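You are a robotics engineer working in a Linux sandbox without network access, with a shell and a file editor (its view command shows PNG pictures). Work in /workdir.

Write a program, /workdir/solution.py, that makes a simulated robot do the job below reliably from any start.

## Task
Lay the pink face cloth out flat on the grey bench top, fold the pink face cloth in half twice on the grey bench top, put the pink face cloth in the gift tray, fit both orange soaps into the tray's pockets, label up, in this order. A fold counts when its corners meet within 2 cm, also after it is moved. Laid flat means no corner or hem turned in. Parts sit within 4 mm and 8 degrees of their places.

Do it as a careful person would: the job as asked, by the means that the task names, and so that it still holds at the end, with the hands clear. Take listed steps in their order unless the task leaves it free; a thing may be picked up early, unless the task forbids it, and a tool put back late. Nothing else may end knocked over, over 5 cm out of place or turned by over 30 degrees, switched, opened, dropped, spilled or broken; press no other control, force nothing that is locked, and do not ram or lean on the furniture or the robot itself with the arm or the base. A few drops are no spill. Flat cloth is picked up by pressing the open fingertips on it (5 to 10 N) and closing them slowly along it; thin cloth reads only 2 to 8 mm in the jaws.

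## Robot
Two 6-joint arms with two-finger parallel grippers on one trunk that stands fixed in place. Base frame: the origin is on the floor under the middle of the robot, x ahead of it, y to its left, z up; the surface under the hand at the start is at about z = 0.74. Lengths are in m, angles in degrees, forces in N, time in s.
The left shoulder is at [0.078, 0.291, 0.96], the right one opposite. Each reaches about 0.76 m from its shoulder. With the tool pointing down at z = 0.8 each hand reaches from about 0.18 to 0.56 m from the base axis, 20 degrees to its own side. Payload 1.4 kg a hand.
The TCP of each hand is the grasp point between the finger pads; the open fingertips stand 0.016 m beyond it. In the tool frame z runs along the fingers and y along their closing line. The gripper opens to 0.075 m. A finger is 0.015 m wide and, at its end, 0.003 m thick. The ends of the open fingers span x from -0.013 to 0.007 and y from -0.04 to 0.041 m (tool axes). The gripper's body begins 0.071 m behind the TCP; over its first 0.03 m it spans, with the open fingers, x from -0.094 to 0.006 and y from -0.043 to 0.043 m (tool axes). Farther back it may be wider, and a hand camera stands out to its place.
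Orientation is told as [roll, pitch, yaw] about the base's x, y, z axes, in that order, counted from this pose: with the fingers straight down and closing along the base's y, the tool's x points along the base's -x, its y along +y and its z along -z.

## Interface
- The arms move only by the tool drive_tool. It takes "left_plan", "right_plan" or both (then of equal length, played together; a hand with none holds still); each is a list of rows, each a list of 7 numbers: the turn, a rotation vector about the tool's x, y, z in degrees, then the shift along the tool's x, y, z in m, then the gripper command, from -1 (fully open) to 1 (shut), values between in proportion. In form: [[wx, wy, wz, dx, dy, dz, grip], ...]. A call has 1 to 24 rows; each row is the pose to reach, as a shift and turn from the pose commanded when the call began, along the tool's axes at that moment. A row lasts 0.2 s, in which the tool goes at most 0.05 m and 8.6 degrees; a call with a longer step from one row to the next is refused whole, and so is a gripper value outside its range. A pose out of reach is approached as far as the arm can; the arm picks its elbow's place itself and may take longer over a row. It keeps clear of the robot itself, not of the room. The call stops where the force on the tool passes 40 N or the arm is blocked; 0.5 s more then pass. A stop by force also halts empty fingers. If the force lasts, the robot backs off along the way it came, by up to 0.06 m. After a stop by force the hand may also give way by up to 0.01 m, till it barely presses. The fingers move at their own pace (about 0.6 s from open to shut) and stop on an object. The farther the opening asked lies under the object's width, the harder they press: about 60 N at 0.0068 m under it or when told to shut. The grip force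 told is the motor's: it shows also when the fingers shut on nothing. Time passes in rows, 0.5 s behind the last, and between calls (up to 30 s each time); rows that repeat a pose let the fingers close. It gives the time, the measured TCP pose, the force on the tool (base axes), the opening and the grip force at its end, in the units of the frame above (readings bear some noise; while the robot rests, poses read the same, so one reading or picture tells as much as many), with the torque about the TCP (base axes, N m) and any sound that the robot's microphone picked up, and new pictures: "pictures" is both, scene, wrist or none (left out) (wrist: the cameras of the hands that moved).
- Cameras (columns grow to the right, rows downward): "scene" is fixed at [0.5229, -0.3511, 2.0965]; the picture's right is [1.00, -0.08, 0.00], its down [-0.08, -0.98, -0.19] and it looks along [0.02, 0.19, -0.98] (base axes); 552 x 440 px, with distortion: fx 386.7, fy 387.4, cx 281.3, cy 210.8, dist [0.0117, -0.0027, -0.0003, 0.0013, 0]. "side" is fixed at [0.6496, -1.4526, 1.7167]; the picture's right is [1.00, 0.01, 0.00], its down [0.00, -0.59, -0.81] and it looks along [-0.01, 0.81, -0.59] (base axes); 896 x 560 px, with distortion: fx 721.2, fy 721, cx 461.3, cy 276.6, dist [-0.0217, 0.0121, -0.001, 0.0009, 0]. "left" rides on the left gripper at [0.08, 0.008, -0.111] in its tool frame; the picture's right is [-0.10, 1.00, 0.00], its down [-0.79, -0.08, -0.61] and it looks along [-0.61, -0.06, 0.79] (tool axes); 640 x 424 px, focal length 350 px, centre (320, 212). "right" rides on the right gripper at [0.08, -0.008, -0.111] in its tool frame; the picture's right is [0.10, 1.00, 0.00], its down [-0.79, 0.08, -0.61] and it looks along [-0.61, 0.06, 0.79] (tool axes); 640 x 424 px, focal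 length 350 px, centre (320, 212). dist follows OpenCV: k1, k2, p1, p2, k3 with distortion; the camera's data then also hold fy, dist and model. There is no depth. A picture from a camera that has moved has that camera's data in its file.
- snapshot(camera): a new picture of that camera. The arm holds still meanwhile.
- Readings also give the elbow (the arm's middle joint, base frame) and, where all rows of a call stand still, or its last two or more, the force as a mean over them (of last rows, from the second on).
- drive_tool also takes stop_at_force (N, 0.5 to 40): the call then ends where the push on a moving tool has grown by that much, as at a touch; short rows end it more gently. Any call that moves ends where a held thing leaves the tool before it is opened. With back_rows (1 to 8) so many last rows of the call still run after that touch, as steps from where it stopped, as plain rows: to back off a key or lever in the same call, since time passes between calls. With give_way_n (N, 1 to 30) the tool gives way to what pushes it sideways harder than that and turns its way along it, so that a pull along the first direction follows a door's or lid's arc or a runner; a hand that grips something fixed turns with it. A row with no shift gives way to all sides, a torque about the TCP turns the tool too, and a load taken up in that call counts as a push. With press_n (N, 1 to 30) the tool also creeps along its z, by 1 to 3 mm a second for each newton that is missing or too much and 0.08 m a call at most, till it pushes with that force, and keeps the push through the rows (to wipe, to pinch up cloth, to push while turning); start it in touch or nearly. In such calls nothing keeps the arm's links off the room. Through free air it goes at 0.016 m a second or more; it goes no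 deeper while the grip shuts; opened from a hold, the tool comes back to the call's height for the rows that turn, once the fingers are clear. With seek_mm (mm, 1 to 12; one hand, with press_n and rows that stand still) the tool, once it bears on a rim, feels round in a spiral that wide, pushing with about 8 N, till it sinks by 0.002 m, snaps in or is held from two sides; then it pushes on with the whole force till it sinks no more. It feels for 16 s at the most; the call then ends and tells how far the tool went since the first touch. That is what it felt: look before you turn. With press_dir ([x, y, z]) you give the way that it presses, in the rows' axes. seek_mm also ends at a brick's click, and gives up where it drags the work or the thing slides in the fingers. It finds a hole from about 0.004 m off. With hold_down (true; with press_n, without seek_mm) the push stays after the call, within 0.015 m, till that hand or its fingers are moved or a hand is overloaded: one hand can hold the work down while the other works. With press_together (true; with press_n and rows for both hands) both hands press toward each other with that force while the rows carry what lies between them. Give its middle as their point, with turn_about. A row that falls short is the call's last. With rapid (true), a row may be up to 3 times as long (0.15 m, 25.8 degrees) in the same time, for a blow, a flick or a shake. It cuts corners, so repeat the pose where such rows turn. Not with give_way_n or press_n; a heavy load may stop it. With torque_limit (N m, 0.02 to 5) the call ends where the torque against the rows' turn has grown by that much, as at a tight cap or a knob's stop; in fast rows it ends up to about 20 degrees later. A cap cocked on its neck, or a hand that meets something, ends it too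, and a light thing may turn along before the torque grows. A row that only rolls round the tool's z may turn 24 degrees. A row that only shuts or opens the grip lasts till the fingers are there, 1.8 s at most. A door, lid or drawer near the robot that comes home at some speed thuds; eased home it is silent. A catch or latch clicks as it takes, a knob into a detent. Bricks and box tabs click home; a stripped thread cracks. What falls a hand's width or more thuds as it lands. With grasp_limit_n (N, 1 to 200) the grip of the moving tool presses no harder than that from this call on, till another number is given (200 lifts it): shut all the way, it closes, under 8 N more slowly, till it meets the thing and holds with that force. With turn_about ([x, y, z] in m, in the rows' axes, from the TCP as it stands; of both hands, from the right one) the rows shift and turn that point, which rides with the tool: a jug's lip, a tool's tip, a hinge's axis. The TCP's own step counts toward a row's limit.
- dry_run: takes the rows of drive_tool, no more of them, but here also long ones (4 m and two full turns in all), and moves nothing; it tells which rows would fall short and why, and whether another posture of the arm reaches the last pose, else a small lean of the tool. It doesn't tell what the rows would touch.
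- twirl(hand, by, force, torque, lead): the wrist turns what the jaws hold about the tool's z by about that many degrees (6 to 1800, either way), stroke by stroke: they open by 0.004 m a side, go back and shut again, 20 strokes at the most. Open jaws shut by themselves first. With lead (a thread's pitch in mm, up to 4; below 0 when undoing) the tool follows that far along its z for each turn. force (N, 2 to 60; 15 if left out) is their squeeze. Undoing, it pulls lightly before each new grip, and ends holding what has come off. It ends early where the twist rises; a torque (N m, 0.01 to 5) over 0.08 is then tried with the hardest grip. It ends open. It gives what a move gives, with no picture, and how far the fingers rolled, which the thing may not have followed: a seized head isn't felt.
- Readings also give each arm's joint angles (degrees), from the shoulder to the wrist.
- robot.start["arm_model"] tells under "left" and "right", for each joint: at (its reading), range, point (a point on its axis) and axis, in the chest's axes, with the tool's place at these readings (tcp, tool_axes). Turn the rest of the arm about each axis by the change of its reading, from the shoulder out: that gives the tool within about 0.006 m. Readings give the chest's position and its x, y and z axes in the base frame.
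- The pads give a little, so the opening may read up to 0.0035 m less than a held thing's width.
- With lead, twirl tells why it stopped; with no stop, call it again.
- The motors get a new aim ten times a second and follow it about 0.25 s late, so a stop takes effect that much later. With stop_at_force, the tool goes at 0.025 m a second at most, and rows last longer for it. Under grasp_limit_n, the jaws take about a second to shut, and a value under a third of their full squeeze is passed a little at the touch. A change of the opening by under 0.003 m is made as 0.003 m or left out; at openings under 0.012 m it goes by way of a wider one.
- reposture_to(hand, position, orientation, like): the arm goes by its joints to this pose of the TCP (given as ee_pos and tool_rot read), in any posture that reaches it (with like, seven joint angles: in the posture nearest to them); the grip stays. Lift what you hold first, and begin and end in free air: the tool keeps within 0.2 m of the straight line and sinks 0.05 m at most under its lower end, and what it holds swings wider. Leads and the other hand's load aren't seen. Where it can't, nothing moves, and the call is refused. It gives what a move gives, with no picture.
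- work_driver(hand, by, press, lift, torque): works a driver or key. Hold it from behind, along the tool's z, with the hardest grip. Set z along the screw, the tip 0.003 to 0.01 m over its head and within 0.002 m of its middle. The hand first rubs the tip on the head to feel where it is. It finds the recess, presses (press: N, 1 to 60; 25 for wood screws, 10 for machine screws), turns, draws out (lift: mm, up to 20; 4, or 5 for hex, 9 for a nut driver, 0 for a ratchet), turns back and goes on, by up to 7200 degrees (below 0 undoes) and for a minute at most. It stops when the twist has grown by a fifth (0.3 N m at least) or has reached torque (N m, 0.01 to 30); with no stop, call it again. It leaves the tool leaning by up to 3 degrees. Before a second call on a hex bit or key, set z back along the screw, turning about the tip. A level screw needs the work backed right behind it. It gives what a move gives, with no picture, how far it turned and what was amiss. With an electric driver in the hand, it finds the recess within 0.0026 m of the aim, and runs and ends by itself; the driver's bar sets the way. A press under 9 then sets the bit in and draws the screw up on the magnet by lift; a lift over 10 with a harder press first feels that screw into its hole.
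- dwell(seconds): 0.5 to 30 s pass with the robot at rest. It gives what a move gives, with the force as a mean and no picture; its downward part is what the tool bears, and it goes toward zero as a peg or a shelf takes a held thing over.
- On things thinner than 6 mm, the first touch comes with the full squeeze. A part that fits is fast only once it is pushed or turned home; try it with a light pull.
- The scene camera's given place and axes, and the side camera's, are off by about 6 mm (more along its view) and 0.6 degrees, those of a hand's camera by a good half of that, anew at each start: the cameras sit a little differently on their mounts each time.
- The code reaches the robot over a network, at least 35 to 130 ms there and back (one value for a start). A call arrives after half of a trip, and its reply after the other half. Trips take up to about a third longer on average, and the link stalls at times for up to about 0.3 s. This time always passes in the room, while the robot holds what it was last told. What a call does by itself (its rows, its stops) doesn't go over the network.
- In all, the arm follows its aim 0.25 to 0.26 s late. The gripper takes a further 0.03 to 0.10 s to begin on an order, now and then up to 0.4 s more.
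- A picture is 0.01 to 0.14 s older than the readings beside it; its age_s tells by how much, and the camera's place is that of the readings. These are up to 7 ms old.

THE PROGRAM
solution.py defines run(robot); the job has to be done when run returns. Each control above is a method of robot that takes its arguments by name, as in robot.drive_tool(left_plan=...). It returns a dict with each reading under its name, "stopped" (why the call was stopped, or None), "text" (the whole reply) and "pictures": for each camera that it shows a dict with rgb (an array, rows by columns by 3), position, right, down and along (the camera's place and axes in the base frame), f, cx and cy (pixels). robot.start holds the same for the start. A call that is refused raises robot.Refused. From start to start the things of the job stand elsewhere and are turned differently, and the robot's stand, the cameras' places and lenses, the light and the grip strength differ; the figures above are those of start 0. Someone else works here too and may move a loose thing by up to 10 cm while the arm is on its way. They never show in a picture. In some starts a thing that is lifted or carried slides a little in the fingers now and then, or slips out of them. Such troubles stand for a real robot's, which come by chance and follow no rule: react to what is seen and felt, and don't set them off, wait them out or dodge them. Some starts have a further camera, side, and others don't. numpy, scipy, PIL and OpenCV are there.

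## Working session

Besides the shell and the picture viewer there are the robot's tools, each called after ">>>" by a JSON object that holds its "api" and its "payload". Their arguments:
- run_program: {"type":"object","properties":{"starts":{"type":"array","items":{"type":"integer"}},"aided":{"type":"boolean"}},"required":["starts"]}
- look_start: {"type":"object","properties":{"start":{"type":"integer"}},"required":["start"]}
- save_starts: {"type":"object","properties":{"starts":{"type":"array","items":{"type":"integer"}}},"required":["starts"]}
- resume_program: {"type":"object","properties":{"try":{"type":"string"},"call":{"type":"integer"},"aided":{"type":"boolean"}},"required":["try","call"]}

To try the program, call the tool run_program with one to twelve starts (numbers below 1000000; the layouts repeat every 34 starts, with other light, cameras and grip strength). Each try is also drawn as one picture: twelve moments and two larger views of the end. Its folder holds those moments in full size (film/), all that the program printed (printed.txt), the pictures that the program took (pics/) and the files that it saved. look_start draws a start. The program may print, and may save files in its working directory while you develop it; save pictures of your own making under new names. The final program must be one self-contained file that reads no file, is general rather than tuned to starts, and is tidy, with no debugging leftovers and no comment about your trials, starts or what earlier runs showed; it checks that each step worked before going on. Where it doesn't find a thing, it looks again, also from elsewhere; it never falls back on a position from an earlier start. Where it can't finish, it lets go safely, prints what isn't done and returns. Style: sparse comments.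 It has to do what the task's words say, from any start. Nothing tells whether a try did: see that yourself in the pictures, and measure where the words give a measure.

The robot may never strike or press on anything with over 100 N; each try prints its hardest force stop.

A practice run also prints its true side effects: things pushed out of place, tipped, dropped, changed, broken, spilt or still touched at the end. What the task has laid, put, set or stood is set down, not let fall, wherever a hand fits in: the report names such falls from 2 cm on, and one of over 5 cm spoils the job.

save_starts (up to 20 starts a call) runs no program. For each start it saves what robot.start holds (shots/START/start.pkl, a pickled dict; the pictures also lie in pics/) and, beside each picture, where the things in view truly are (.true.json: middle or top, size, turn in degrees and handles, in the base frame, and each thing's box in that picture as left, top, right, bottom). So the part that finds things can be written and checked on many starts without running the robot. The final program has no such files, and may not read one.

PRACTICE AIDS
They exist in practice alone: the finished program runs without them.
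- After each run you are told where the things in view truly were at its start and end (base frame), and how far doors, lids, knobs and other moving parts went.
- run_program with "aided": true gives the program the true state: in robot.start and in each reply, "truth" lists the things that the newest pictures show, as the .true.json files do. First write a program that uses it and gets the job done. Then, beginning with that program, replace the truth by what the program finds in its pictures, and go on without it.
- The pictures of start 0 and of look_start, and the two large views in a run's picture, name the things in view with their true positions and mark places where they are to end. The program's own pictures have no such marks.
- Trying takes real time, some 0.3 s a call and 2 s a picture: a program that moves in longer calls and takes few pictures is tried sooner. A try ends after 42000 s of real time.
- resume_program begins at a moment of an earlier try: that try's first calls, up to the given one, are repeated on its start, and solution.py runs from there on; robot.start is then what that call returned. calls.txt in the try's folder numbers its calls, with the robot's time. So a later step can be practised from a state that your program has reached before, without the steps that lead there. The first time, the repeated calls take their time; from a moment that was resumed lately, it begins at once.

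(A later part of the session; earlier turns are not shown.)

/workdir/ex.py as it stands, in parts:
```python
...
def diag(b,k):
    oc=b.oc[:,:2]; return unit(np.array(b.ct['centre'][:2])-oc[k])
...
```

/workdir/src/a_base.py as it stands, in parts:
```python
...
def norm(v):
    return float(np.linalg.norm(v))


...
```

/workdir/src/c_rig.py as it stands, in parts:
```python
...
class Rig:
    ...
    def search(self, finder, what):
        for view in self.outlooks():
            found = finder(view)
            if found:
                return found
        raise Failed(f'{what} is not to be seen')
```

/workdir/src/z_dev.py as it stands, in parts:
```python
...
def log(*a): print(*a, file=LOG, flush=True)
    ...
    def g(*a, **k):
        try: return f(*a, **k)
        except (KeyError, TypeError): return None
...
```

```bash
cd /workdir; cat > r5.py <<'E'
import re,glob,sys,numpy as np
n=lambda s:[np.array(eval(x),float) for x in re.findall(r'\[[^\[\]]*\]',s)]
r=lambda a:np.round(a).astype(int).tolist()
for d in sorted(sum([glob.glob(f'runs/{x}_start*') for x in sys.argv[1:]],[])):
    L=open(d+'/log.txt').read().split('\n')
    for i,l in enumerate(L):
        if l.startswith('ST fold2') and 'max' in l:
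            j=max(k for k in range(i) if L[k].startswith('FOLD2'))
            seg=L[j:i+1]; tr=[n(s) for s in seg if s.startswith('TR lay')]
            if len(tr)<3: continue
            f=n(l); prev=[s for s in L[:j] if s.startswith('ST fold')][-1]; g=n(prev)
            si=[[np.array(list(map(float,x.split()))) for x in re.findall(r'\[([^\]]*)\]',s)] for s in seg if s.strip().startswith('sight') and 'None' not in s]
            ga=[s.split()[2:] for s in seg if s.strip().startswith('gauge')]
            w=[float(re.search(r'w=([\d.]+)',s).group(1))*1000 for s in seg if s.strip().startswith('pinch')]
            pit=re.search(r'rot=\[([^\]]*)\]',[s for s in seg if s.strip().startswith('pinch')][-1]).group(1)
            print(d[5:].ljust(12),'pre',r(g[0]),r(g[1]),'FIN',*[r(x) for x in f[:3]],'| D-A',*[r((t[2]-t[6])[:2]) for t in tr],'D-tip',r(tr[2][2]-tr[2][0]),'Amv',r((tr[2][6]-tr[0][6])[:2]),'sights',*[r(s[0]) for s in si[-4:]],ga[-1],w,pit)
E
python3 r5.py 041 040 039 | sed 's/, /,/g' | tr -d "'"; grep -n "^FOLD2" -A32 runs/041_start10/log.txt | cut -c1-200
```

```text
039_start12  pre [-6,-11] [12,-14] FIN [-6,-13] [4,-10] [-9,-3] | D-A [-14,73] [-11,50] [-11,36] D-tip [39,3,11] Amv [0,0] sights [0,2] [-3,16] [-3,-2] [-2,-1] [in=0.4,side=-1.8,level=2.9] [8.3] -16.  -4.   0.
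039_start2   pre [-8,-14] [10,-16] FIN [-10,-14] [16,-16] [10,-12] | D-A [-10,96] [-6,52] [-5,40] D-tip [47,32,13] Amv [0,0] sights [-6,-1] [-2,-9] [-2,-1] [-4,0] [in=-1.0,side=6.4,level=4.1] [7.8] -18.  -2.  -4.
039_start22  pre [-8,-2] [-8,-10] FIN [-7,-2] [-4,-7] [-1,6] | D-A [-8,110] [-7,69] [-5,59] D-tip [46,26,11] Amv [0,0] sights [-8,-3] [3,-5] [2,-1] [3,2] [in=1.7,side=7.1,level=4.1] [6.8] -17.  -1.   2.
039_start3   pre [-11,-5] [1,-12] FIN [-12,-6] [11,-3] [13,35] | D-A [6,81] [10,46] [11,38] D-tip [50,12,-5] Amv [0,0] sights [-5,-5] [-12,-4] [-17,-3] [-19,-4] [in=-1.9,side=4.0,level=5.0] [6.8999999999999995] -18. -14.  16.
040_start0   pre [2,-4] [8,-7] FIN [2,-5] [5,-7] [-4,8] | D-A [-17,94] [-18,77] [-15,63] D-tip [35,19,0] Amv [0,-1] sights [2,-1] [6,21] [8,-3] [4,-1] [in=-1.5,side=-2.7,level=3.3] [8.5] -16.  -1.   0.
040_start11  pre [3,-8] [3,-8] FIN [3,-7] [16,-11] [8,2] | D-A [2,100] [5,67] [3,53] D-tip [40,25,8] Amv [0,-1] sights [0,0] [-4,3] [-6,-1] [-6,-1] [in=-2.5,side=-0.8,level=3.2] [7.0] -16.  -7.   4.
040_start13  pre [-11,-17] [14,-15] FIN [-11,-16] [13,-3] [6,7] | D-A [-11,60] [-9,34] [-9,23] D-tip [47,-4,12] Amv [0,0] sights [-5,0] [-4,13] [-2,-1] [-2,0] [in=-2.0,side=5.8,level=4.5] [6.2] -17.  -2.   3.
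040_start14  pre [-7,-11] [8,-14] FIN [-8,-10] [12,-13] [6,-3] | D-A [-8,86] [-8,62] [-8,51] D-tip [44,25,4] Amv [0,-1] sights [-12,-3] [9,10] [10,-2] [10,-1] [in=-1.2,side=7.8,level=3.1] [7.0] -17.  -7.   0.
040_start16  pre [-1,-10] [3,-9] FIN [-1,-10] [-1,-12] [-8,3] | D-A [-10,88] [-11,68] [-8,55] D-tip [49,17,2] Amv [0,0] sights [-1,-1] [5,18] [6,-1] [7,1] [in=0.4,side=0.0,level=2.9] [6.4] -17.  -7.  -1.
040_start17  pre [-9,-7] [-5,-10] FIN [-8,-7] [5,-6] [8,3] | D-A [-9,100] [-6,68] [-3,54] D-tip [42,23,4] Amv [0,0] sights [0,-1] [-8,5] [-7,-2] [-6,-1] [in=-0.8,side=2.5,level=2.7] [7.0] -17. -14.   8.
040_start20  pre [10,-8] [29,-14] FIN [7,-11] [11,-9] [-19,-6] | D-A [-22,89] [-20,52] [-21,36] D-tip [21,11,3] Amv [0,0] sights [-7,0] [15,-2] [14,-5] [14,-3] [in=-1.8,side=8.1,level=3.2] [7.5] -16.  -4.  -5.
040_start21  pre [-5,-8] [-2,-6] FIN [-4,-7] [12,-7] [9,7] | D-A [-8,111] [-6,78] [-5,67] D-tip [42,41,4] Amv [0,0] sights [-3,0] [4,4] [-1,-1] [-2,0] [in=-1.9,side=2.4,level=3.4] [7.2] -16.   0.   4.
040_start23  pre [19,6] [20,1] FIN [22,5] [34,-1] [16,16] | D-A [-4,106] [-2,79] [0,67] D-tip [39,20,8] Amv [0,0] sights [0,-1] [7,15] [9,2] [7,1] [in=-3.8,side=1.0,level=1.2] [8.4] -18. -22.  18.
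040_start6   pre [-6,-4] [-7,-6] FIN [-4,0] [-13,-12] [-4,7] | D-A [-7,91] [-8,77] [-6,66] D-tip [54,12,5] Amv [0,0] sights [-1,2] [9,24] [13,1] [15,1] [in=3.8,side=1.7,level=1.4] [8.6] -17. -12.  12.
040_start7   pre [4,-8] [21,-10] FIN [6,-10] [19,-16] [7,5] | D-A [-6,89] [-3,53] [-5,42] D-tip [32,18,3] Amv [0,0] sights [-4,-2] [8,0] [4,-2] [2,-1] [in=-1.2,side=4.1,level=4.0] [6.5] -17.  -7.  -1.
041_start10  pre [-5,-12] [1,-12] FIN [-10,4] [-16,8] [0,19] | D-A [-24,78] [-25,51] [-27,43] D-tip [31,14,11] Amv [0,0] sights [-4,-1] [-8,12] [-2,-1] [-4,0] [in=-1.3,side=3.7,level=3.5] [6.5] -18.  -4.   2.
041_start12  pre [-13,9] [-6,-5] FIN [-9,12] [-11,1] [2,10] | D-A [-7,97] [-10,60] [-8,45] D-tip [42,7,3] Amv [0,0] sights [1,-2] [-8,-1] [-4,-5] [-5,-4] [in=-5.6,side=3.2,level=2.1] [6.0] -17.  -8.  19.
041_start19  pre [-14,11] [-11,2] FIN [-12,12] [-19,20] [-8,21] | D-A [-27,102] [-28,78] [-27,66] D-tip [43,30,12] Amv [0,0] sights [-7,0] [-6,14] [-3,-1] [-5,0] [in=2.7,side=0.4,level=4.0] [6.7] -16. -12.  15.
041_start2   pre [3,-7] [14,-12] FIN [-7,-4] [-18,8] [-5,18] | D-A [-16,86] [-16,46] [-17,35] D-tip [34,22,4] Amv [0,0] sights [-4,-1] [-3,-3] [-3,0] [-2,0] [in=-2.5,side=2.7,level=3.7] [7.0] -18.  -2.  -6.
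041_start22  pre [-7,-9] [-3,-14] FIN [-9,5] [-17,7] [-9,12] | D-A [-18,99] [-19,61] [-21,48] D-tip [35,24,15] Amv [0,-1] sights [-9,-2] [-7,0] [-4,-1] [-1,2] [in=-3.1,side=0.7,level=4.5] [6.7] -17.  -9.   3.
041_start26  pre [9,-3] [2,-7] FIN [-3,-10] [-11,1] [3,3] | D-A [-2,103] [-7,68] [-5,56] D-tip [45,20,7] Amv [0,0] sights [-6,0] [-13,1] [-5,-1] [-5,-2] [in=1.1,side=-3.0,level=3.3] [8.9] -17. -10.   5.
041_start29  pre [4,-8] [-2,-9] FIN [-8,-6] [-11,-2] [7,-4] | D-A [-20,87] [-15,78] [-13,66] D-tip [40,17,-2] Amv [0,0] sights [0,-1] [0,31] [5,-2] [4,0] [in=0.5,side=1.2,level=2.0] [6.6] -16.  -7.   6.
041_start4   pre [-10,-5] [-14,-7] FIN [-4,9] [-10,17] [3,7] | D-A [-18,107] [-11,79] [-9,66] D-tip [53,26,5] Amv [0,-1] sights [-1,0] [4,10] [1,-1] [-1,-2] [in=0.3,side=-0.6,level=3.1] [7.3] -16.  -4.   6.
041_start5   pre [-12,-5] [-25,-9] FIN [-5,12] [-10,26] [9,9] | D-A [-18,98] [-10,88] [-9,77] D-tip [55,18,-6] Amv [0,0] sights [-7,2] [12,30] [9,-2] [4,0] [in=4.0,side=-1.3,level=1.8] [8.6] -16.  -8.  11.
041_start9   pre [-9,-6] [-11,-13] FIN [-8,-7] [-15,4] [-1,18] | D-A [-18,90] [-13,52] [-16,40] D-tip [34,17,5] Amv [-1,0] sights [-2,-2] [2,-1] [-1,-2] [0,1] [in=-0.5,side=-2.4,level=2.5] [8.6] -16.  -0.  -5.
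79:FOLD2
80-  sight left [-1.  6.] [ -6. -13.] 0.95
81-  sight left [-1.  1.] [-7. -7.] 0.93
82-  touch   t=143 l p=[0.389 0.29  0.761] e=[-0.7  1.3 -1.8] rot=[-16.  -4.   1.] F=[ 1. -1.  6.] w=0.048 ff=0.0
83-  touch   t=146 l p=[0.393 0.286 0.76 ] e=[3.4 0.4 2.2] rot=[-1. -5.  0.] F=[1. 1. 7.] w=0.048 ff=0.0
84-  sight left [-4. -1.] [-8. -6.] 0.89
85-  gauge l in=-1.3 side=3.7 level=3.5
86-  LEVEL l layers=2 bench=-0.7 step=4.8 trim=-2.6
87-  pinch   t=150 l p=[0.394 0.276 0.757] e=[0.4 8.5 1.1] rot=[-18.  -4.   2.] F=[ 0.  3. 12.] w=0.0065 ff=25.7
88-  carry   t=151 l p=[0.394 0.265 0.778] e=[ 0.9  2.4 -2.2] rot=[-18.  -4.   2.] F=[-2.  0. -3.] w=0.0063 ff=24.4
89-  carry   t=153 l p=[0.398 0.164 0.853] e=[ 1.4 -1.   1.8] rot=[-1. -5. -0.] F=[-8.  3.  0.] w=0.0063 ff=24.1
90-  carry   t=155 l p=[0.399 0.099 0.853] e=[ 0.6 -3.7  1.1] rot=[19. -4. -2.] F=[-9.  8. -1.] w=0.0063 ff=23.6
91-  sight left [-8. 12.] [-8. -7.] 0.98
92-TR lay L tip [400, 93, 99] C [440, 84, 122] D [430, 105, 111] sh [-13, 6] | R tip [205, -534, 173] B [449, 17, 14] A [454, 27, 3] sh [-7, 1] top 122
93-  carry   t=157 l p=[0.397 0.073 0.827] e=[ 2.4 -2.4  1.6] rot=[19. -4. -1.] F=[-9. 10.  0.] w=0.0063 ff=23.6
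94-  sight left [-2. -1.] [-13.   5.] 0.97
95-TR lay L tip [399, 64, 72] C [440, 57, 96] D [429, 78, 85] sh [-12, 5] | R tip [205, -534, 173] B [449, 17, 14] A [454, 27, 3] sh [-7, 1] top 96
96-  carry   t=159 l p=[0.399 0.06  0.81 ] e=[ 3.2 -3.1  1.2] rot=[19. -4. -1.] F=[-8.  8.  1.] w=0.0063 ff=24.4
97-  sight left [-4.  0.] [-12.   4.] 0.97
98-TR lay L tip [396, 56, 54] C [438, 47, 77] D [427, 70, 65] sh [-12, 5] | R tip [205, -534, 173] B [449, 17, 14] A [454, 27, 3] sh [-7, 1] top 77
99-  carry   t=162 l p=[0.396 0.052 0.779] e=[ 0.7 -0.5  4. ] rot=[20. -4. -1.] F=[-9. 10.  2.] w=0.0063 ff=24.4
100-  carry   t=164 l p=[0.391 0.066 0.773] e=[-4.7  8.3  3.4] rot=[ 2. -3.  0.] F=[ 6. -5.  2.] w=0.0063 ff=23.7
101-  carry   t=166 l p=[0.394 0.045 0.778] e=[-1.9  3.9  1.8] rot=[-17.  -4.   1.] F=[-7.  5.  3.] w=0.052 ff=0.6
102-  carry   t=168 l p=[0.394 0.043 0.818] e=[-1.5  2.1 -5.7] rot=[-17.  -4.   2.] F=[-1.  2. -4.] w=0.052 ff=0.1
103-LOOK t=173/1183 area=0.27 angles=[106, 92, 99, 100] open=0.28 top=0.779 oc=[[0.435, 0.041, 0.773], [0.446, 0.025, 0.759], [0.45, 0.031, 0.748], [0.454, 0.041, 0.743]]
104-ST fold2 B[-10, 4] C[-16, 8] D[0, 19] max=19 z [3, 8, 19, 33] A [41, -454] top 39 t=173
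105-STOW high
106-  plans [(22, 0, 180), (58, 38, 270)]
107-  tray [ 6.876 -1.151 -0.757]
108-  sight right [-3.  2.] [-7.  1.] 0.98
109-  sight right [ 0. -2.] [-10.   3.] 0.97
110-  touch   t=187 r p=[0.401 0.035 0.768] e=[-0.4 -2.5  1.9] rot=[18. -0. -0.] F=[1. 2. 4.] w=0.06 ff=0.1
111-  touch   t=190 r p=[0.402 0.039 0.766] e=[ 0.9 -0.4  5.3] rot=[ 6. -0. -0.] F=[ 1. -1.  8.] w=0.06 ff=0.0
```

```bash
cd /workdir; cat > r6.py <<'E'
import re,glob,sys,numpy as np
from scipy.spatial.transform import Rotation as Rot
n=lambda s:[np.array(eval(x),float) for x in re.findall(r'\[[^\[\]]*\]',s)]
r=lambda a:np.round(a).astype(int).tolist()
DOWN=np.diag([-1.,1,-1])
def tip(s):
    p=np.array(list(map(float,re.search(r'p=\[([^\]]*)\]',s).group(1).split()))); e=list(map(float,re.search(r'rot=\[([^\]]*)\]',s).group(1).split()))
    R=Rot.from_euler('xyz',e,degrees=True).as_matrix()@DOWN
    return (p+0.016*R[:,2])*1000,e
X=[]
for d in sorted(sum([glob.glob(f'runs/{x}_start*') for x in sys.argv[1:]],[])):
    L=open(d+'/log.txt').read().split('\n')
    for i,l in enumerate(L):
        if l.startswith('ST fold2') and 'max' in l:
            j=max(k for k in range(i) if L[k].startswith('FOLD2'))
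            seg=L[j:i+1]
            if sum(s.startswith('TR lay') for s in seg)<3: continue
            oc0=np.array(eval([s for s in L[:j] if s.startswith('LOOK')][-1].split('oc=')[1]))*1000
            oc1=np.array(eval([s for s in seg if s.startswith('LOOK')][-1].split('oc=')[1]))*1000
            k=np.argsort(oc0[:,1]); A,B=k[:2][np.argsort(oc0[k[:2],2])]; D,C=k[2:][np.argsort(oc0[k[2:],2])]
            v=oc0[D,:2]-oc0[A,:2]; v/=np.linalg.norm(v); u=np.array([v[1],-v[0]]); M=np.array([u,v])
            a=[k for k,s in enumerate(seg) if s.strip().startswith(('pinch','regrip'))][-1]
            t0,e0=tip(seg[a]); tt,_=tip([s for s in seg if s.strip().startswith('touch')][-1])
            car=[s for s in seg if s.strip().startswith('carry')]
            t1,e1=tip(car[-3]); t2,_=tip(car[-4])
            si=[[np.array(list(map(float,x.split()))) for x in re.findall(r'\[([^\]]*)\]',s)] for s in seg if s.strip().startswith('sight') and 'None' not in s]
            cmd=M@(t1[:2]-oc0[A,:2])-M@(t0[:2]-oc0[D,:2]); fin=M@(oc1[D,:2]-oc1[A,:2])
            gl,gr=u@(oc0[C,:2]-oc0[D,:2]),u@(oc0[B,:2]-oc0[A,:2])
            seen=u@(si[-1][0]+si[-1][1]-si[-3][1])
            print(d[5:].ljust(12),'g',r([gl,gr]),'pinch-D',r(M@(t0[:2]-oc0[D,:2])),'cmd',r(cmd[0]),'fin',r(fin),'res',r(fin[0]-cmd[0]),'seen',r(seen),'C-D',r(M@(oc1[C,:2]-oc1[D,:2])),'Amv',r(M@(oc1[A,:2]-oc0[A,:2])),'rot',r(e0),r(e1),'z',r([t0[2]-740,t2[2]-740,t1[2]-740]),'u',r(np.degrees(np.arctan2(u[1],u[0]))))
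            X.append([gl,gr,cmd[0],fin[0],seen,e0[1],fin[1],int(d[5:8])])
X=np.array(X); res=X[:,3]-X[:,2]; print('res',res.mean(),res.std(),'corr seen',np.corrcoef(res,X[:,4])[0,1],np.polyfit(X[:,4],res,1),'pitch',np.corrcoef(res,X[:,5])[0,1], 'gl',np.corrcoef(res,X[:,0])[0,1])
E
python3 r6.py 041 040 039 | sed 's/, /,/g'
```

```text
039_start12  g [11,-7] pinch-D [-45,-19] cmd -3 fin [-9,-3] res -6 seen -1 C-D [13,-8] Amv [-2,11] rot [-16,-4,0] [3,-4,-1] z [2,24,17] u 3
039_start2   g [9,-9] pinch-D [-50,-24] cmd -5 fin [9,-13] res 14 seen -5 C-D [6,-4] Amv [-11,3] rot [-18,-2,-4] [2,-1,-4] z [2,21,18] u -2
039_start22  g [-8,-8] pinch-D [-59,-25] cmd 4 fin [-1,6] res -4 seen 3 C-D [-3,-13] Amv [-1,4] rot [-17,-1,2] [3,-1,2] z [2,23,15] u 1
039_start3   g [0,-11] pinch-D [-43,-23] cmd 3 fin [14,35] res 11 seen -20 C-D [-3,-38] Amv [-1,14] rot [-18,-14,16] [2,-14,10] z [5,25,16] u 13
040_start0   g [8,2] pinch-D [-48,-19] cmd 1 fin [-3,8] res -4 seen 4 C-D [8,-16] Amv [0,3] rot [-16,-1,0] [2,1,0] z [1,24,18] u 4
040_start11  g [3,3] pinch-D [-48,-19] cmd 9 fin [8,2] res -1 seen -6 C-D [8,-13] Amv [8,-1] rot [-16,-7,4] [2,-7,1] z [2,23,18] u 1
040_start13  g [13,-12] pinch-D [-51,-23] cmd -2 fin [7,6] res 9 seen -2 C-D [6,-11] Amv [-4,10] rot [-17,-2,3] [3,-2,2] z [4,23,19] u 5
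040_start14  g [7,-7] pinch-D [-54,-23] cmd 7 fin [6,-3] res -1 seen 10 C-D [5,-10] Amv [-6,2] rot [-17,-7,0] [1,-8,-2] z [1,23,20] u -1
040_start16  g [3,-1] pinch-D [-57,-22] cmd -2 fin [-8,3] res -6 seen 7 C-D [7,-15] Amv [8,6] rot [-17,-7,-1] [3,-5,-4] z [1,23,17] u 1
040_start17  g [-5,-10] pinch-D [-51,-22] cmd 4 fin [8,3] res 5 seen -6 C-D [-4,-10] Amv [1,7] rot [-17,-14,8] [3,-13,3] z [2,22,15] u 6
040_start20  g [28,10] pinch-D [-27,-23] cmd -15 fin [-20,-6] res -4 seen 15 C-D [30,-3] Amv [4,13] rot [-16,-4,-5] [2,-3,-6] z [3,25,20] u -5
040_start21  g [-2,-5] pinch-D [-55,-20] cmd 3 fin [9,6] res 6 seen -3 C-D [2,-13] Amv [3,2] rot [-16,0,4] [2,1,3] z [3,22,19] u 3
040_start23  g [20,20] pinch-D [-45,-20] cmd 12 fin [17,16] res 5 seen 7 C-D [17,-16] Amv [5,11] rot [-18,-22,18] [1,-23,10] z [2,21,18] u 12
040_start6   g [-7,-6] pinch-D [-66,-27] cmd 5 fin [-4,7] res -10 seen 15 C-D [-9,-19] Amv [8,7] rot [-17,-12,12] [2,-12,7] z [1,22,16] u 8
040_start7   g [21,3] pinch-D [-34,-24] cmd -5 fin [7,4] res 12 seen 2 C-D [12,-21] Amv [-13,0] rot [-17,-7,-1] [2,-7,-4] z [3,25,18] u -3
041_start10  g [1,-5] pinch-D [-48,-24] cmd -11 fin [-19,1] res -8 seen -8 C-D [10,-16] Amv [2,6] rot [-18,-4,2] [2,-3,0] z [2,24,17] u 2
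041_start12  g [3,-13] pinch-D [-50,-16] cmd -10 fin [-9,5] res 1 seen -11 C-D [4,-15] Amv [-6,-5] rot [-17,-8,19] [2,-8,15] z [1,21,15] u 20
041_start19  g [-4,-14] pinch-D [-57,-27] cmd -13 fin [-22,-3] res -10 seen -8 C-D [-1,-11] Amv [11,6] rot [-16,-12,15] [2,-12,10] z [4,23,18] u 12
041_start2   g [15,3] pinch-D [-32,-26] cmd -19 fin [-18,-6] res 2 seen -5 C-D [11,-12] Amv [1,9] rot [-18,-2,-6] [2,-1,-6] z [2,23,19] u -3
041_start22  g [-2,-6] pinch-D [-52,-20] cmd -4 fin [-12,-9] res -8 seen -6 C-D [5,-8] Amv [9,8] rot [-17,-9,3] [2,-10,-1] z [4,23,18] u 0
041_start26  g [2,9] pinch-D [-51,-26] cmd -1 fin [-3,3] res -2 seen -12 C-D [2,-14] Amv [-1,-1] rot [-17,-10,5] [2,-10,2] z [2,21,16] u 0
041_start29  g [-3,3] pinch-D [-57,-26] cmd 6 fin [4,7] res -2 seen 6 C-D [-3,-18] Amv [-7,12] rot [-16,-7,6] [2,-5,3] z [1,22,14] u 4
041_start4   g [-14,-11] pinch-D [-67,-21] cmd -3 fin [-7,4] res -3 seen 1 C-D [-11,-12] Amv [1,5] rot [-16,-4,6] [2,-3,4] z [2,24,17] u 6
041_start5   g [-25,-13] pinch-D [-72,-22] cmd 5 fin [-8,10] res -13 seen 9 C-D [-19,-17] Amv [8,8] rot [-16,-8,11] [2,-8,8] z [2,22,16] u 8
041_start9   g [14,6] pinch-D [-37,-20] cmd -13 fin [-18,-2] res -5 seen 0 C-D [15,-13] Amv [3,12] rot [-16,0,-5] [2,1,-4] z [1,19,15] u -3
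res -0.9117549854184469 7.079551024924864 corr seen -0.34316546123698327 [-0.29327767 -1.06280731] pitch -0.026416424849200787 gl 0.4358681864781687
```

```bash
cd /workdir; cat >> r6.py <<'E'
E
sed -i 's/X.append(\[gl,gr,cmd\[0\],fin\[0\],seen,e0\[1\],fin\[1\],int(d\[5:8\])\])/X.append([gl,gr,cmd[0],fin[0],seen,e0[1],fin[1],int(d[5:8]),*[u@(tip(car[k])[0][:2]-oc0[A,:2])-u@(t0[:2]-oc0[D,:2]) for k in (-6,-5,-4)],*[v@(tip(car[k])[0][:2]-oc0[A,:2]) for k in (-6,-5,-4,-3)],v@(t0[:2]-oc0[D,:2]),v@(si[-1][0]+si[-1][1]-si[-3][1]),v@(oc0[C,:2]-oc0[D,:2]),v@(oc0[B,:2]-oc0[A,:2]),u@(si[-4][0]+si[-4][1]),u@(t0[:2]-oc0[D,:2]),np.degrees(np.arctan2(u[1],u[0]))])/' r6.py
cat >> r6.py <<'E'
np.set_printoptions(precision=2,suppress=True,linewidth=200)
for k in (8,9,10,2): print(k,(X[:,3]-X[:,k]).mean().round(1),(X[:,3]-X[:,k]).std().round(1))
def reg(y,cols,name):
    A=np.c_[np.ones(len(y)),cols]; c=np.linalg.lstsq(A,y,rcond=None)[0]; print(name,c,'sd',np.sqrt(((y-A@c)**2).sum()/(len(y)-A.shape[1])).round(1))
old=X[:,7]<41
reg(X[:,3],np.c_[old],'u~old')
reg(X[:,3],np.c_[old,X[:,4]],'u~old,seen')
reg(X[:,3],np.c_[old,X[:,4],X[:,0],X[:,1]],'u~old,seen,gl,gr')
reg(X[:,3],np.c_[X[:,10],X[:,4]],'u~cmd,seen')
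reg(X[:,3],np.c_[X[:,10],X[:,4],X[:,0],X[:,1]],'u~cmd,seen,gl,gr')
reg(X[:,3],np.c_[X[:,10],X[:,4],X[:,0],old],'u~cmd,seen,gl,old')
reg(X[:,3],np.c_[X[:,10],X[:,4],X[:,5],X[:,21]],'u~cmd,seen,pitch,yaw')
reg(X[:,6],np.c_[old],'v~old')
reg(X[:,6],np.c_[X[:,11],X[:,12],X[:,15],X[:,16]],'v~')
reg(X[:,6],np.c_[X[:,12]-X[:,16],X[:,15]],'v~')
reg(X[:,6],np.c_[X[:,12]-X[:,16],X[:,15],X[:,17],X[:,18],X[:,5]],'v~')
E
python3 r6.py 041 040 039 | tail -16
```

```text
res -0.9117549854184469 7.079551024924864 corr seen -0.34316546123698327 [-0.29327767 -1.06280731] pitch -0.026416424849200787 gl 0.4358681864781687
8 -3.0 7.6
9 -3.4 7.9
10 -3.6 6.9
2 -0.9 7.1
u~old [-11.04  13.71] sd 9.3
u~old,seen [-12.18  15.32  -0.34] sd 9.0
u~old,seen,gl,gr [-11.35  19.26  -0.51  -0.48   0.53] sd 8.4
u~cmd,seen [-3.95  1.18 -0.3 ] sd 6.8
u~cmd,seen,gl,gr [-7.17  1.54 -0.37  0.6  -0.26] sd 4.3
u~cmd,seen,gl,old [-6.72  1.41 -0.43  0.43  1.76] sd 4.6
u~cmd,seen,pitch,yaw [-4.76  1.17 -0.34 -0.25 -0.24] sd 7.0
v~old [0.94 3.92] sd 9.1
v~ [10.45 -0.81  1.09  0.33 -0.06] sd 9.2
v~ [-4.    0.33  0.15] sd 9.3
v~ [40.76 -0.57  0.52  0.05  1.35 -0.41] sd 8.2
```

```bash
cd /workdir; cat > r7.py <<'E'
import re,glob,sys,numpy as np
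rows=[]
for d in sorted(sum([glob.glob(f'runs/{x}_start*') for x in sys.argv[1:]],[])):
    L=open(d+'/log.txt').read().split('\n')
    for j,l in enumerate(L):
        if l.startswith('FOLD2'):
            i=min([k for k in range(j,len(L)) if L[k].startswith('ST fold2')]+[len(L)]); seg=L[j:i+1]
            prev=[s for s in L[:j] if s.startswith('ST fold')][-1]
            ga=[s for s in seg if s.strip().startswith('gauge')]; lv=[s for s in seg if 'LEVEL' in s]
            if not lv: continue
            W=[round(float(re.search(r'w=([\d.]+)',s).group(1))*1000,1) for s in seg if s.strip().startswith(('pinch','regrip','carry'))][:4]
            p=[s for s in seg if s.strip().startswith('pinch')][0]
            rows.append((W[1],d[5:].ljust(12),W,ga[-1].split(' l ')[1],lv[0].split('layers=2')[1],re.search(r'e=.*F=\[[^\]]*\]',p).group(0),prev.split('C-D')[1].split(' A ')[0]))
for r in sorted(rows): print(*r[1:])
E
python3 r7.py 041 040 039 | sed 's/, /,/g; s/  */ /g'; diff <(sed -n '/def second_fold/,/# Stowing/p' v/e_cloth_040.py) <(sed -n '/def second_fold/,/# Stowing/p' src/e_cloth.py); grep -n "VAR.update" src/x27.py | cut -c1-400
```

```text
040_start16 [6.2,3.6,3.4,59.6] in=-2.0 side=-1.5 level=1.6 bench=-1.1 step=4.2 trim=-3.4 e=[0.9 9.3 0.1] rot=[-17. -12. 3.] F=[-1. 3. 14.] [3,-14] z [3,11,12,4]
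040_start13 [4.2,3.9,3.4,59.9] in=-2.6 side=0.7 level=5.1 bench=-0.0 step=5.1 trim=-2.2 e=[ 0.8 11.1 2.8] rot=[-18. -0. 1.] F=[-1. 2. 13.] [16,-19] z [3,13,8,3]
041_start12 [4.4,4.1,3.9,60.4] in=-5.8 side=1.3 level=1.7 bench=-0.7 step=4.0 trim=-3.6 e=[-2.9 9.8 -0.2] rot=[-17. -12. 15.] F=[-1. 3. 14.] [-8,-2] z [3,10,17,3]
040_start13 [4.8,4.2,3.9,59.6] in=-3.2 side=4.2 level=4.3 bench=0.5 step=4.2 trim=-3.3 e=[ 1.1 10.9 3.1] rot=[-16. -4. 3.] F=[ 1. 3. 14.] [14,-25] z [3,13,6,3]
040_start13 [6.2,4.2,4.2,3.9] in=-2.0 side=5.8 level=4.5 bench=0.3 step=4.4 trim=-3.1 e=[ 0.8 10.6 3.2] rot=[-17. -2. 3.] F=[-1. 3. 13.] [14,-15] z [3,13,10,3]
041_start12 [4.6,4.4,4.4,59.8] in=-1.1 side=2.9 level=1.0 bench=-0.8 step=3.1 trim=-4.7 e=[-2.3 7.4 -0.5] rot=[-16. -10. 18.] F=[-1. 4. 15.] [-6,-5] z [3,10,16,3]
041_start12 [6.0,4.4,4.4,4.4] in=-5.6 side=3.2 level=2.1 bench=-0.7 step=3.9 trim=-3.7 e=[-4.3 8. 0.1] rot=[-17. -8. 19.] F=[-1. 3. 13.] [-6,-5] z [3,10,14,3]
041_start19 [4.8,4.6,4.5,60.4] in=0.7 side=0.1 level=4.1 bench=2.4 step=3.7 trim=-4.0 e=[-0.4 9.7 4.6] rot=[-16. -16. 14.] F=[-3. 4. 19.] [-5,-15] z [3,10,13,3]
039_start3 [6.9,4.8,4.4,4.2] in=-1.9 side=4.0 level=5.0 bench=2.2 step=4.4 trim=-3.1 e=[-3.1 10.4 4.3] rot=[-18. -14. 16.] F=[-0. 5. 18.] [1,-12] z [3,13,14,5]
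040_start21 [6.1,5.0,5.0,59.8] in=0.1 side=0.8 level=3.9 bench=0.7 step=3.8 trim=-3.8 e=[-0.9 11.2 2.1] rot=[-16. -4. 5.] F=[ 2. 4. 14.] [-3,-8] z [3,14,10,3]
041_start12 [6.1,5.3,4.9,60.4] in=-1.7 side=-0.8 level=1.2 bench=-0.9 step=3.8 trim=-3.8 e=[-2.8 11.4 0.2] rot=[-16. -14. 11.] F=[-0. 2. 13.] [0,-12] z [3,10,19,3]
041_start9 [6.4,5.8,5.4,60.2] in=-1.3 side=1.0 level=3.0 bench=-1.3 step=4.4 trim=-3.1 e=[ 1. 10.1 0.1] rot=[-16. 0. -4.] F=[3. 3. 9.] [16,-17] z [3,14,10,3]
040_start16 [6.4,6.2,6.0,5.2] in=0.4 side=0.0 level=2.9 bench=-0.8 step=4.4 trim=-3.2 e=[ 0.9 10.6 0.3] rot=[-17. -7. -1.] F=[-0. 3. 13.] [3,-9] z [3,11,12,3]
041_start10 [6.5,6.3,6.3,6.3] in=-1.3 side=3.7 level=3.5 bench=-0.7 step=4.8 trim=-2.6 e=[0.4 8.5 1.1] rot=[-18. -4. 2.] F=[ 0. 3. 12.] [1,-12] z [3,15,15,3]
041_start19 [6.7,6.3,6.1,6.1] in=2.7 side=0.4 level=4.0 bench=1.8 step=3.7 trim=-4.0 e=[-1. 9.3 3.3] rot=[-16. -12. 15.] F=[-2. 4. 18.] [-11,2] z [3,10,11,3]
040_start14 [7.0,6.4,6.4,6.3] in=-1.2 side=7.8 level=3.1 bench=-0.3 step=4.4 trim=-3.1 e=[ 0.2 9.6 -0.2] rot=[-17. -7. 0.] F=[-2. 2. 12.] [8,-14] z [3,14,14,3]
041_start2 [7.0,6.4,6.4,6.2] in=-2.5 side=2.7 level=3.7 bench=-1.2 step=5.1 trim=-2.2 e=[0.5 9.7 0.5] rot=[-18. -2. -6.] F=[-4. 2. 11.] [14,-12] z [3,13,12,4]
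041_start29 [6.6,6.4,6.2,6.2] in=0.5 side=1.2 level=2.0 bench=-1.0 step=3.8 trim=-3.8 e=[ 0.9 8.1 -0.6] rot=[-16. -7. 6.] F=[-0. 4. 13.] [-2,-9] z [3,19,19,3]
039_start22 [6.8,6.5,6.3,6.3] in=1.7 side=7.1 level=4.1 bench=-0.3 step=4.7 trim=-2.8 e=[-1.8 8.4 0.6] rot=[-17. -1. 2.] F=[-2. 3. 12.] [-8,-10] z [3,12,10,3]
040_start17 [7.0,6.5,6.5,6.5] in=-0.8 side=2.5 level=2.7 bench=0.6 step=3.8 trim=-3.8 e=[-0.6 7.9 0.9] rot=[-17. -14. 8.] F=[-0. 3. 13.] [-5,-10] z [3,15,16,3]
040_start21 [6.8,6.5,4.3,4.3] in=-1.1 side=5.8 level=4.0 bench=0.5 step=4.0 trim=-3.5 e=[-1.6 10.6 2.8] rot=[-16. -4. 4.] F=[ 3. 4. 14.] [1,-11] z [3,14,17,4]
040_start7 [6.5,6.5,6.1,6.1] in=-1.2 side=4.1 level=4.0 bench=1.0 step=4.0 trim=-3.6 e=[-0.4 8.8 2.3] rot=[-17. -7. -1.] F=[-2. 3. 12.] [21,-10] z [3,11,5,3]
041_start22 [6.7,6.5,6.3,6.3] in=-3.1 side=0.7 level=4.5 bench=1.6 step=4.2 trim=-3.4 e=[-1.2 9.7 2.8] rot=[-17. -9. 3.] F=[-1. 3. 14.] [-3,-14] z [4,14,10,5]
039_start2 [7.8,6.7,6.6,6.6] in=-1.0 side=6.4 level=4.1 bench=-1.2 step=5.6 trim=-1.7 e=[0.7 9.7 0.6] rot=[-18. -2. -4.] F=[-1. 3. 12.] [10,-16] z [3,11,19,7]
040_start21 [7.2,6.8,6.1,4.3] in=-1.9 side=2.4 level=3.4 bench=0.0 step=3.4 trim=-4.3 e=[-1.4 8.6 1.4] rot=[-16. 0. 4.] F=[-4. 2. 14.] [-2,-6] z [3,15,10,3]
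040_start11 [7.0,6.9,6.4,6.1] in=-2.5 side=-0.8 level=3.2 bench=0.0 step=4.0 trim=-3.6 e=[-0.7 10.2 1.3] rot=[-16. -7. 4.] F=[-1. 3. 12.] [3,-8] z [3,15,17,3]
040_start20 [7.5,6.9,6.3,6.0] in=-1.8 side=8.1 level=3.2 bench=-0.1 step=3.8 trim=-3.8 e=[0.3 9.1 1.3] rot=[-16. -4. -5.] F=[ 1. 3. 11.] [29,-14] z [3,20,5,4]
041_start4 [7.3,7.0,7.0,6.7] in=0.3 side=-0.6 level=3.1 bench=0.1 step=3.5 trim=-4.2 e=[-1.7 8.3 0.5] rot=[-16. -4. 6.] F=[ 1. 3. 13.] [-14,-7] z [3,14,16,3]
040_start6 [8.6,7.6,7.4,7.0] in=3.8 side=1.7 level=1.4 bench=-1.3 step=4.2 trim=-3.4 e=[-0.5 7.9 0.4] rot=[-17. -12. 12.] F=[-1. 4. 14.] [-7,-6] z [3,13,17,3]
039_start12 [8.3,8.0,7.7,6.6] in=0.4 side=-1.8 level=2.9 bench=-0.6 step=3.9 trim=-3.6 e=[-0.3 11.1 0.3] rot=[-16. -4. 0.] F=[-5. 2. 12.] [12,-14] z [4,16,15,3]
041_start5 [8.6,8.0,8.0,7.8] in=4.0 side=-1.3 level=1.8 bench=-0.9 step=3.7 trim=-3.9 e=[-2.9 11.1 0.5] rot=[-16. -8. 11.] F=[-3. 3. 14.] [-25,-9] z [3,13,17,3]
041_start9 [8.6,8.0,8.0,7.7] in=-0.5 side=-2.4 level=2.5 bench=-0.9 step=3.5 trim=-4.2 e=[ 0.4 8.9 -0.8] rot=[-16. -0. -5.] F=[6. 4. 9.] [-11,-13] z [3,14,11,3]
041_start26 [8.9,8.1,7.4,7.0] in=1.1 side=-3.0 level=3.3 bench=0.4 step=4.1 trim=-3.5 e=[0.2 7.6 1.4] rot=[-17. -10. 5.] F=[ 1. 3. 13.] [2,-7] z [3,11,14,3]
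040_start0 [8.5,8.3,8.3,8.0] in=-1.5 side=-2.7 level=3.3 bench=-0.3 step=3.6 trim=-4.0 e=[-0.9 8.1 -0. ] rot=[-16. -1. 0.] F=[-2. 2. 11.] [8,-7] z [3,14,16,3]
040_start23 [8.4,8.4,8.4,8.1] in=-3.8 side=1.0 level=1.2 bench=0.4 step=3.6 trim=-4.1 e=[-1.9 8.5 0.8] rot=[-18. -22. 18.] F=[-4. 3. 16.] [20,1] z [3,3,6,3]
1,2c1,2
<     def second_fold(self, outline, least=0.0058):
<         """Lay the strip's left end on its right one."""
---
>     def second_fold(self, outline, least):
>         """Lay the strip's left end on its right one, if the jaws hold a thickness of at `least` that."""
4c4
<         rig, hand = self.rig, 'left'
---
>         rig, hand, bite, inset = self.rig, 'left', 0.034, 0.05
7d6
<         bite, inset = VAR['d2'], VAR['s2']
10c9
<         turns = self.steady(hand, (edge, bearing(u), 0), (end + bite * v, bearing(u), VAR['out2']), least=0)
---
>         turns = self.steady(hand, (edge, bearing(u), 0), (end + bite * v, bearing(u), 20), least=0)
12,32c11,28
<             raise Failed('the folded cloth is out of reach')
<         spot, shifts = Spot(edge - bite * v, quad[3] + 0.5 * inset * left, turns[0], -v, VAR['step2']), self.shift
<         if self.pinch(quad, {hand: spot}, bite + 0.014, 2, True, push=VAR['push2']):
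<             rig.stay([hand], pictures='wrist'); dev_track('pinch', self, u, v)  #DEV
<             grip, shifts = spot.at - edge, dict(self.shift)
<             end = end + grip - (VAR['past2'] + 2 * grip @ v) * v + VAR['u2'] * u
< 
<             def way(*stops):
<                 return {hand: [(spot.at + f * (end - spot.at), z) for f, z in stops]}
< 
<             first = {hand: [(spot.at - 0.004 * v, 0.025, None, spot.stop(0, 0)[3])]}
<             if (self.carry(first) and rig.width(hand) > least
<                     and self.carry(way((0.3, 0.085), (0.45, 0.095)), {hand: turns[0]}) and rig.width(hand) > least):
<                 self.lay_on(quad, {hand: quad[2]}, {hand: end}, {hand: turns[1]}, -v, 2)
<             else:
<                 log('NOTE thin', rig.width(hand))  #DEV
<                 # The lower layer is slipping out: draw the end back taut and let it settle.
<                 self.carry({hand: [(spot.at + 0.008 * v, 0.04, None, turns[0])]})
<                 self.carry({hand: [(spot.at + 0.02 * v, 0.04, 0.04), (spot.at + 0.035 * v, 0.05, 0.06)]}, {hand: turns[0]}, 0.008)
<         self.let_go([hand])
<         self.shift = shifts
---
>             return self.slide(quad, self.place(0.09, 0))
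>         spot = Spot(edge - bite * v, quad[3] + 0.5 * inset * left, turns[0], -v, 0.006)
>         if not self.pinch(quad, {hand: spot}, bite + 0.014, 2, True, push=8.0):
>             return
>         grip = spot.at - edge
>         end = end + grip - (0.003 + 2 * grip @ v) * v - 0.001 * u
>         rise = [(spot.at + f * (end - spot.at), z) for f, z in ((0.3, 0.085), (0.45, 0.095))]
>         if (self.carry({hand: [(spot.at - 0.004 * v, 0.025, None, spot.stop(0, 0)[3])]}) and rig.width(hand) > least
>                 and self.carry({hand: rise}, {hand: turns[0]}) and rig.width(hand) > least):
>             self.lay_on(quad, {hand: quad[2]}, {hand: end}, {hand: turns[1]}, -v, 2,
>                         [(0.06, 0.55, 0.012, (0.062, 0.096)), (0.04, 0.55, 0.012, (0.042, 0.088), (0.022, 0.07)),
>                          (0.02, 0.55, 0.012, (0.011, 0.053))])
>         else:
>             log('NOTE thin', rig.width(hand))  #DEV
>             # The lower layer is slipping out: draw the end back taut and let it settle.
>             self.carry({hand: [(spot.at + 0.008 * v, 0.04, None, turns[0])]})
>             self.carry({hand: [(spot.at + 0.02 * v, 0.04, 0.04), (spot.at + 0.035 * v, 0.05, 0.06)]},
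>                        {hand: turns[0]}, 0.008)
12:    V=dict(travel=[0.1,0.115][i%2],end3=[0.012,0.02][i//2%2],attempts=8); VAR.update(V); log('VAR',V)
32:    T=[dict(gap=0.03,travel=0.108),dict(gap=0.012,butt=0.027,travel=0.108),dict(gap=-0.012,travel=0.082)][i%3]; VAR.update(T); log('VAR',T)
```

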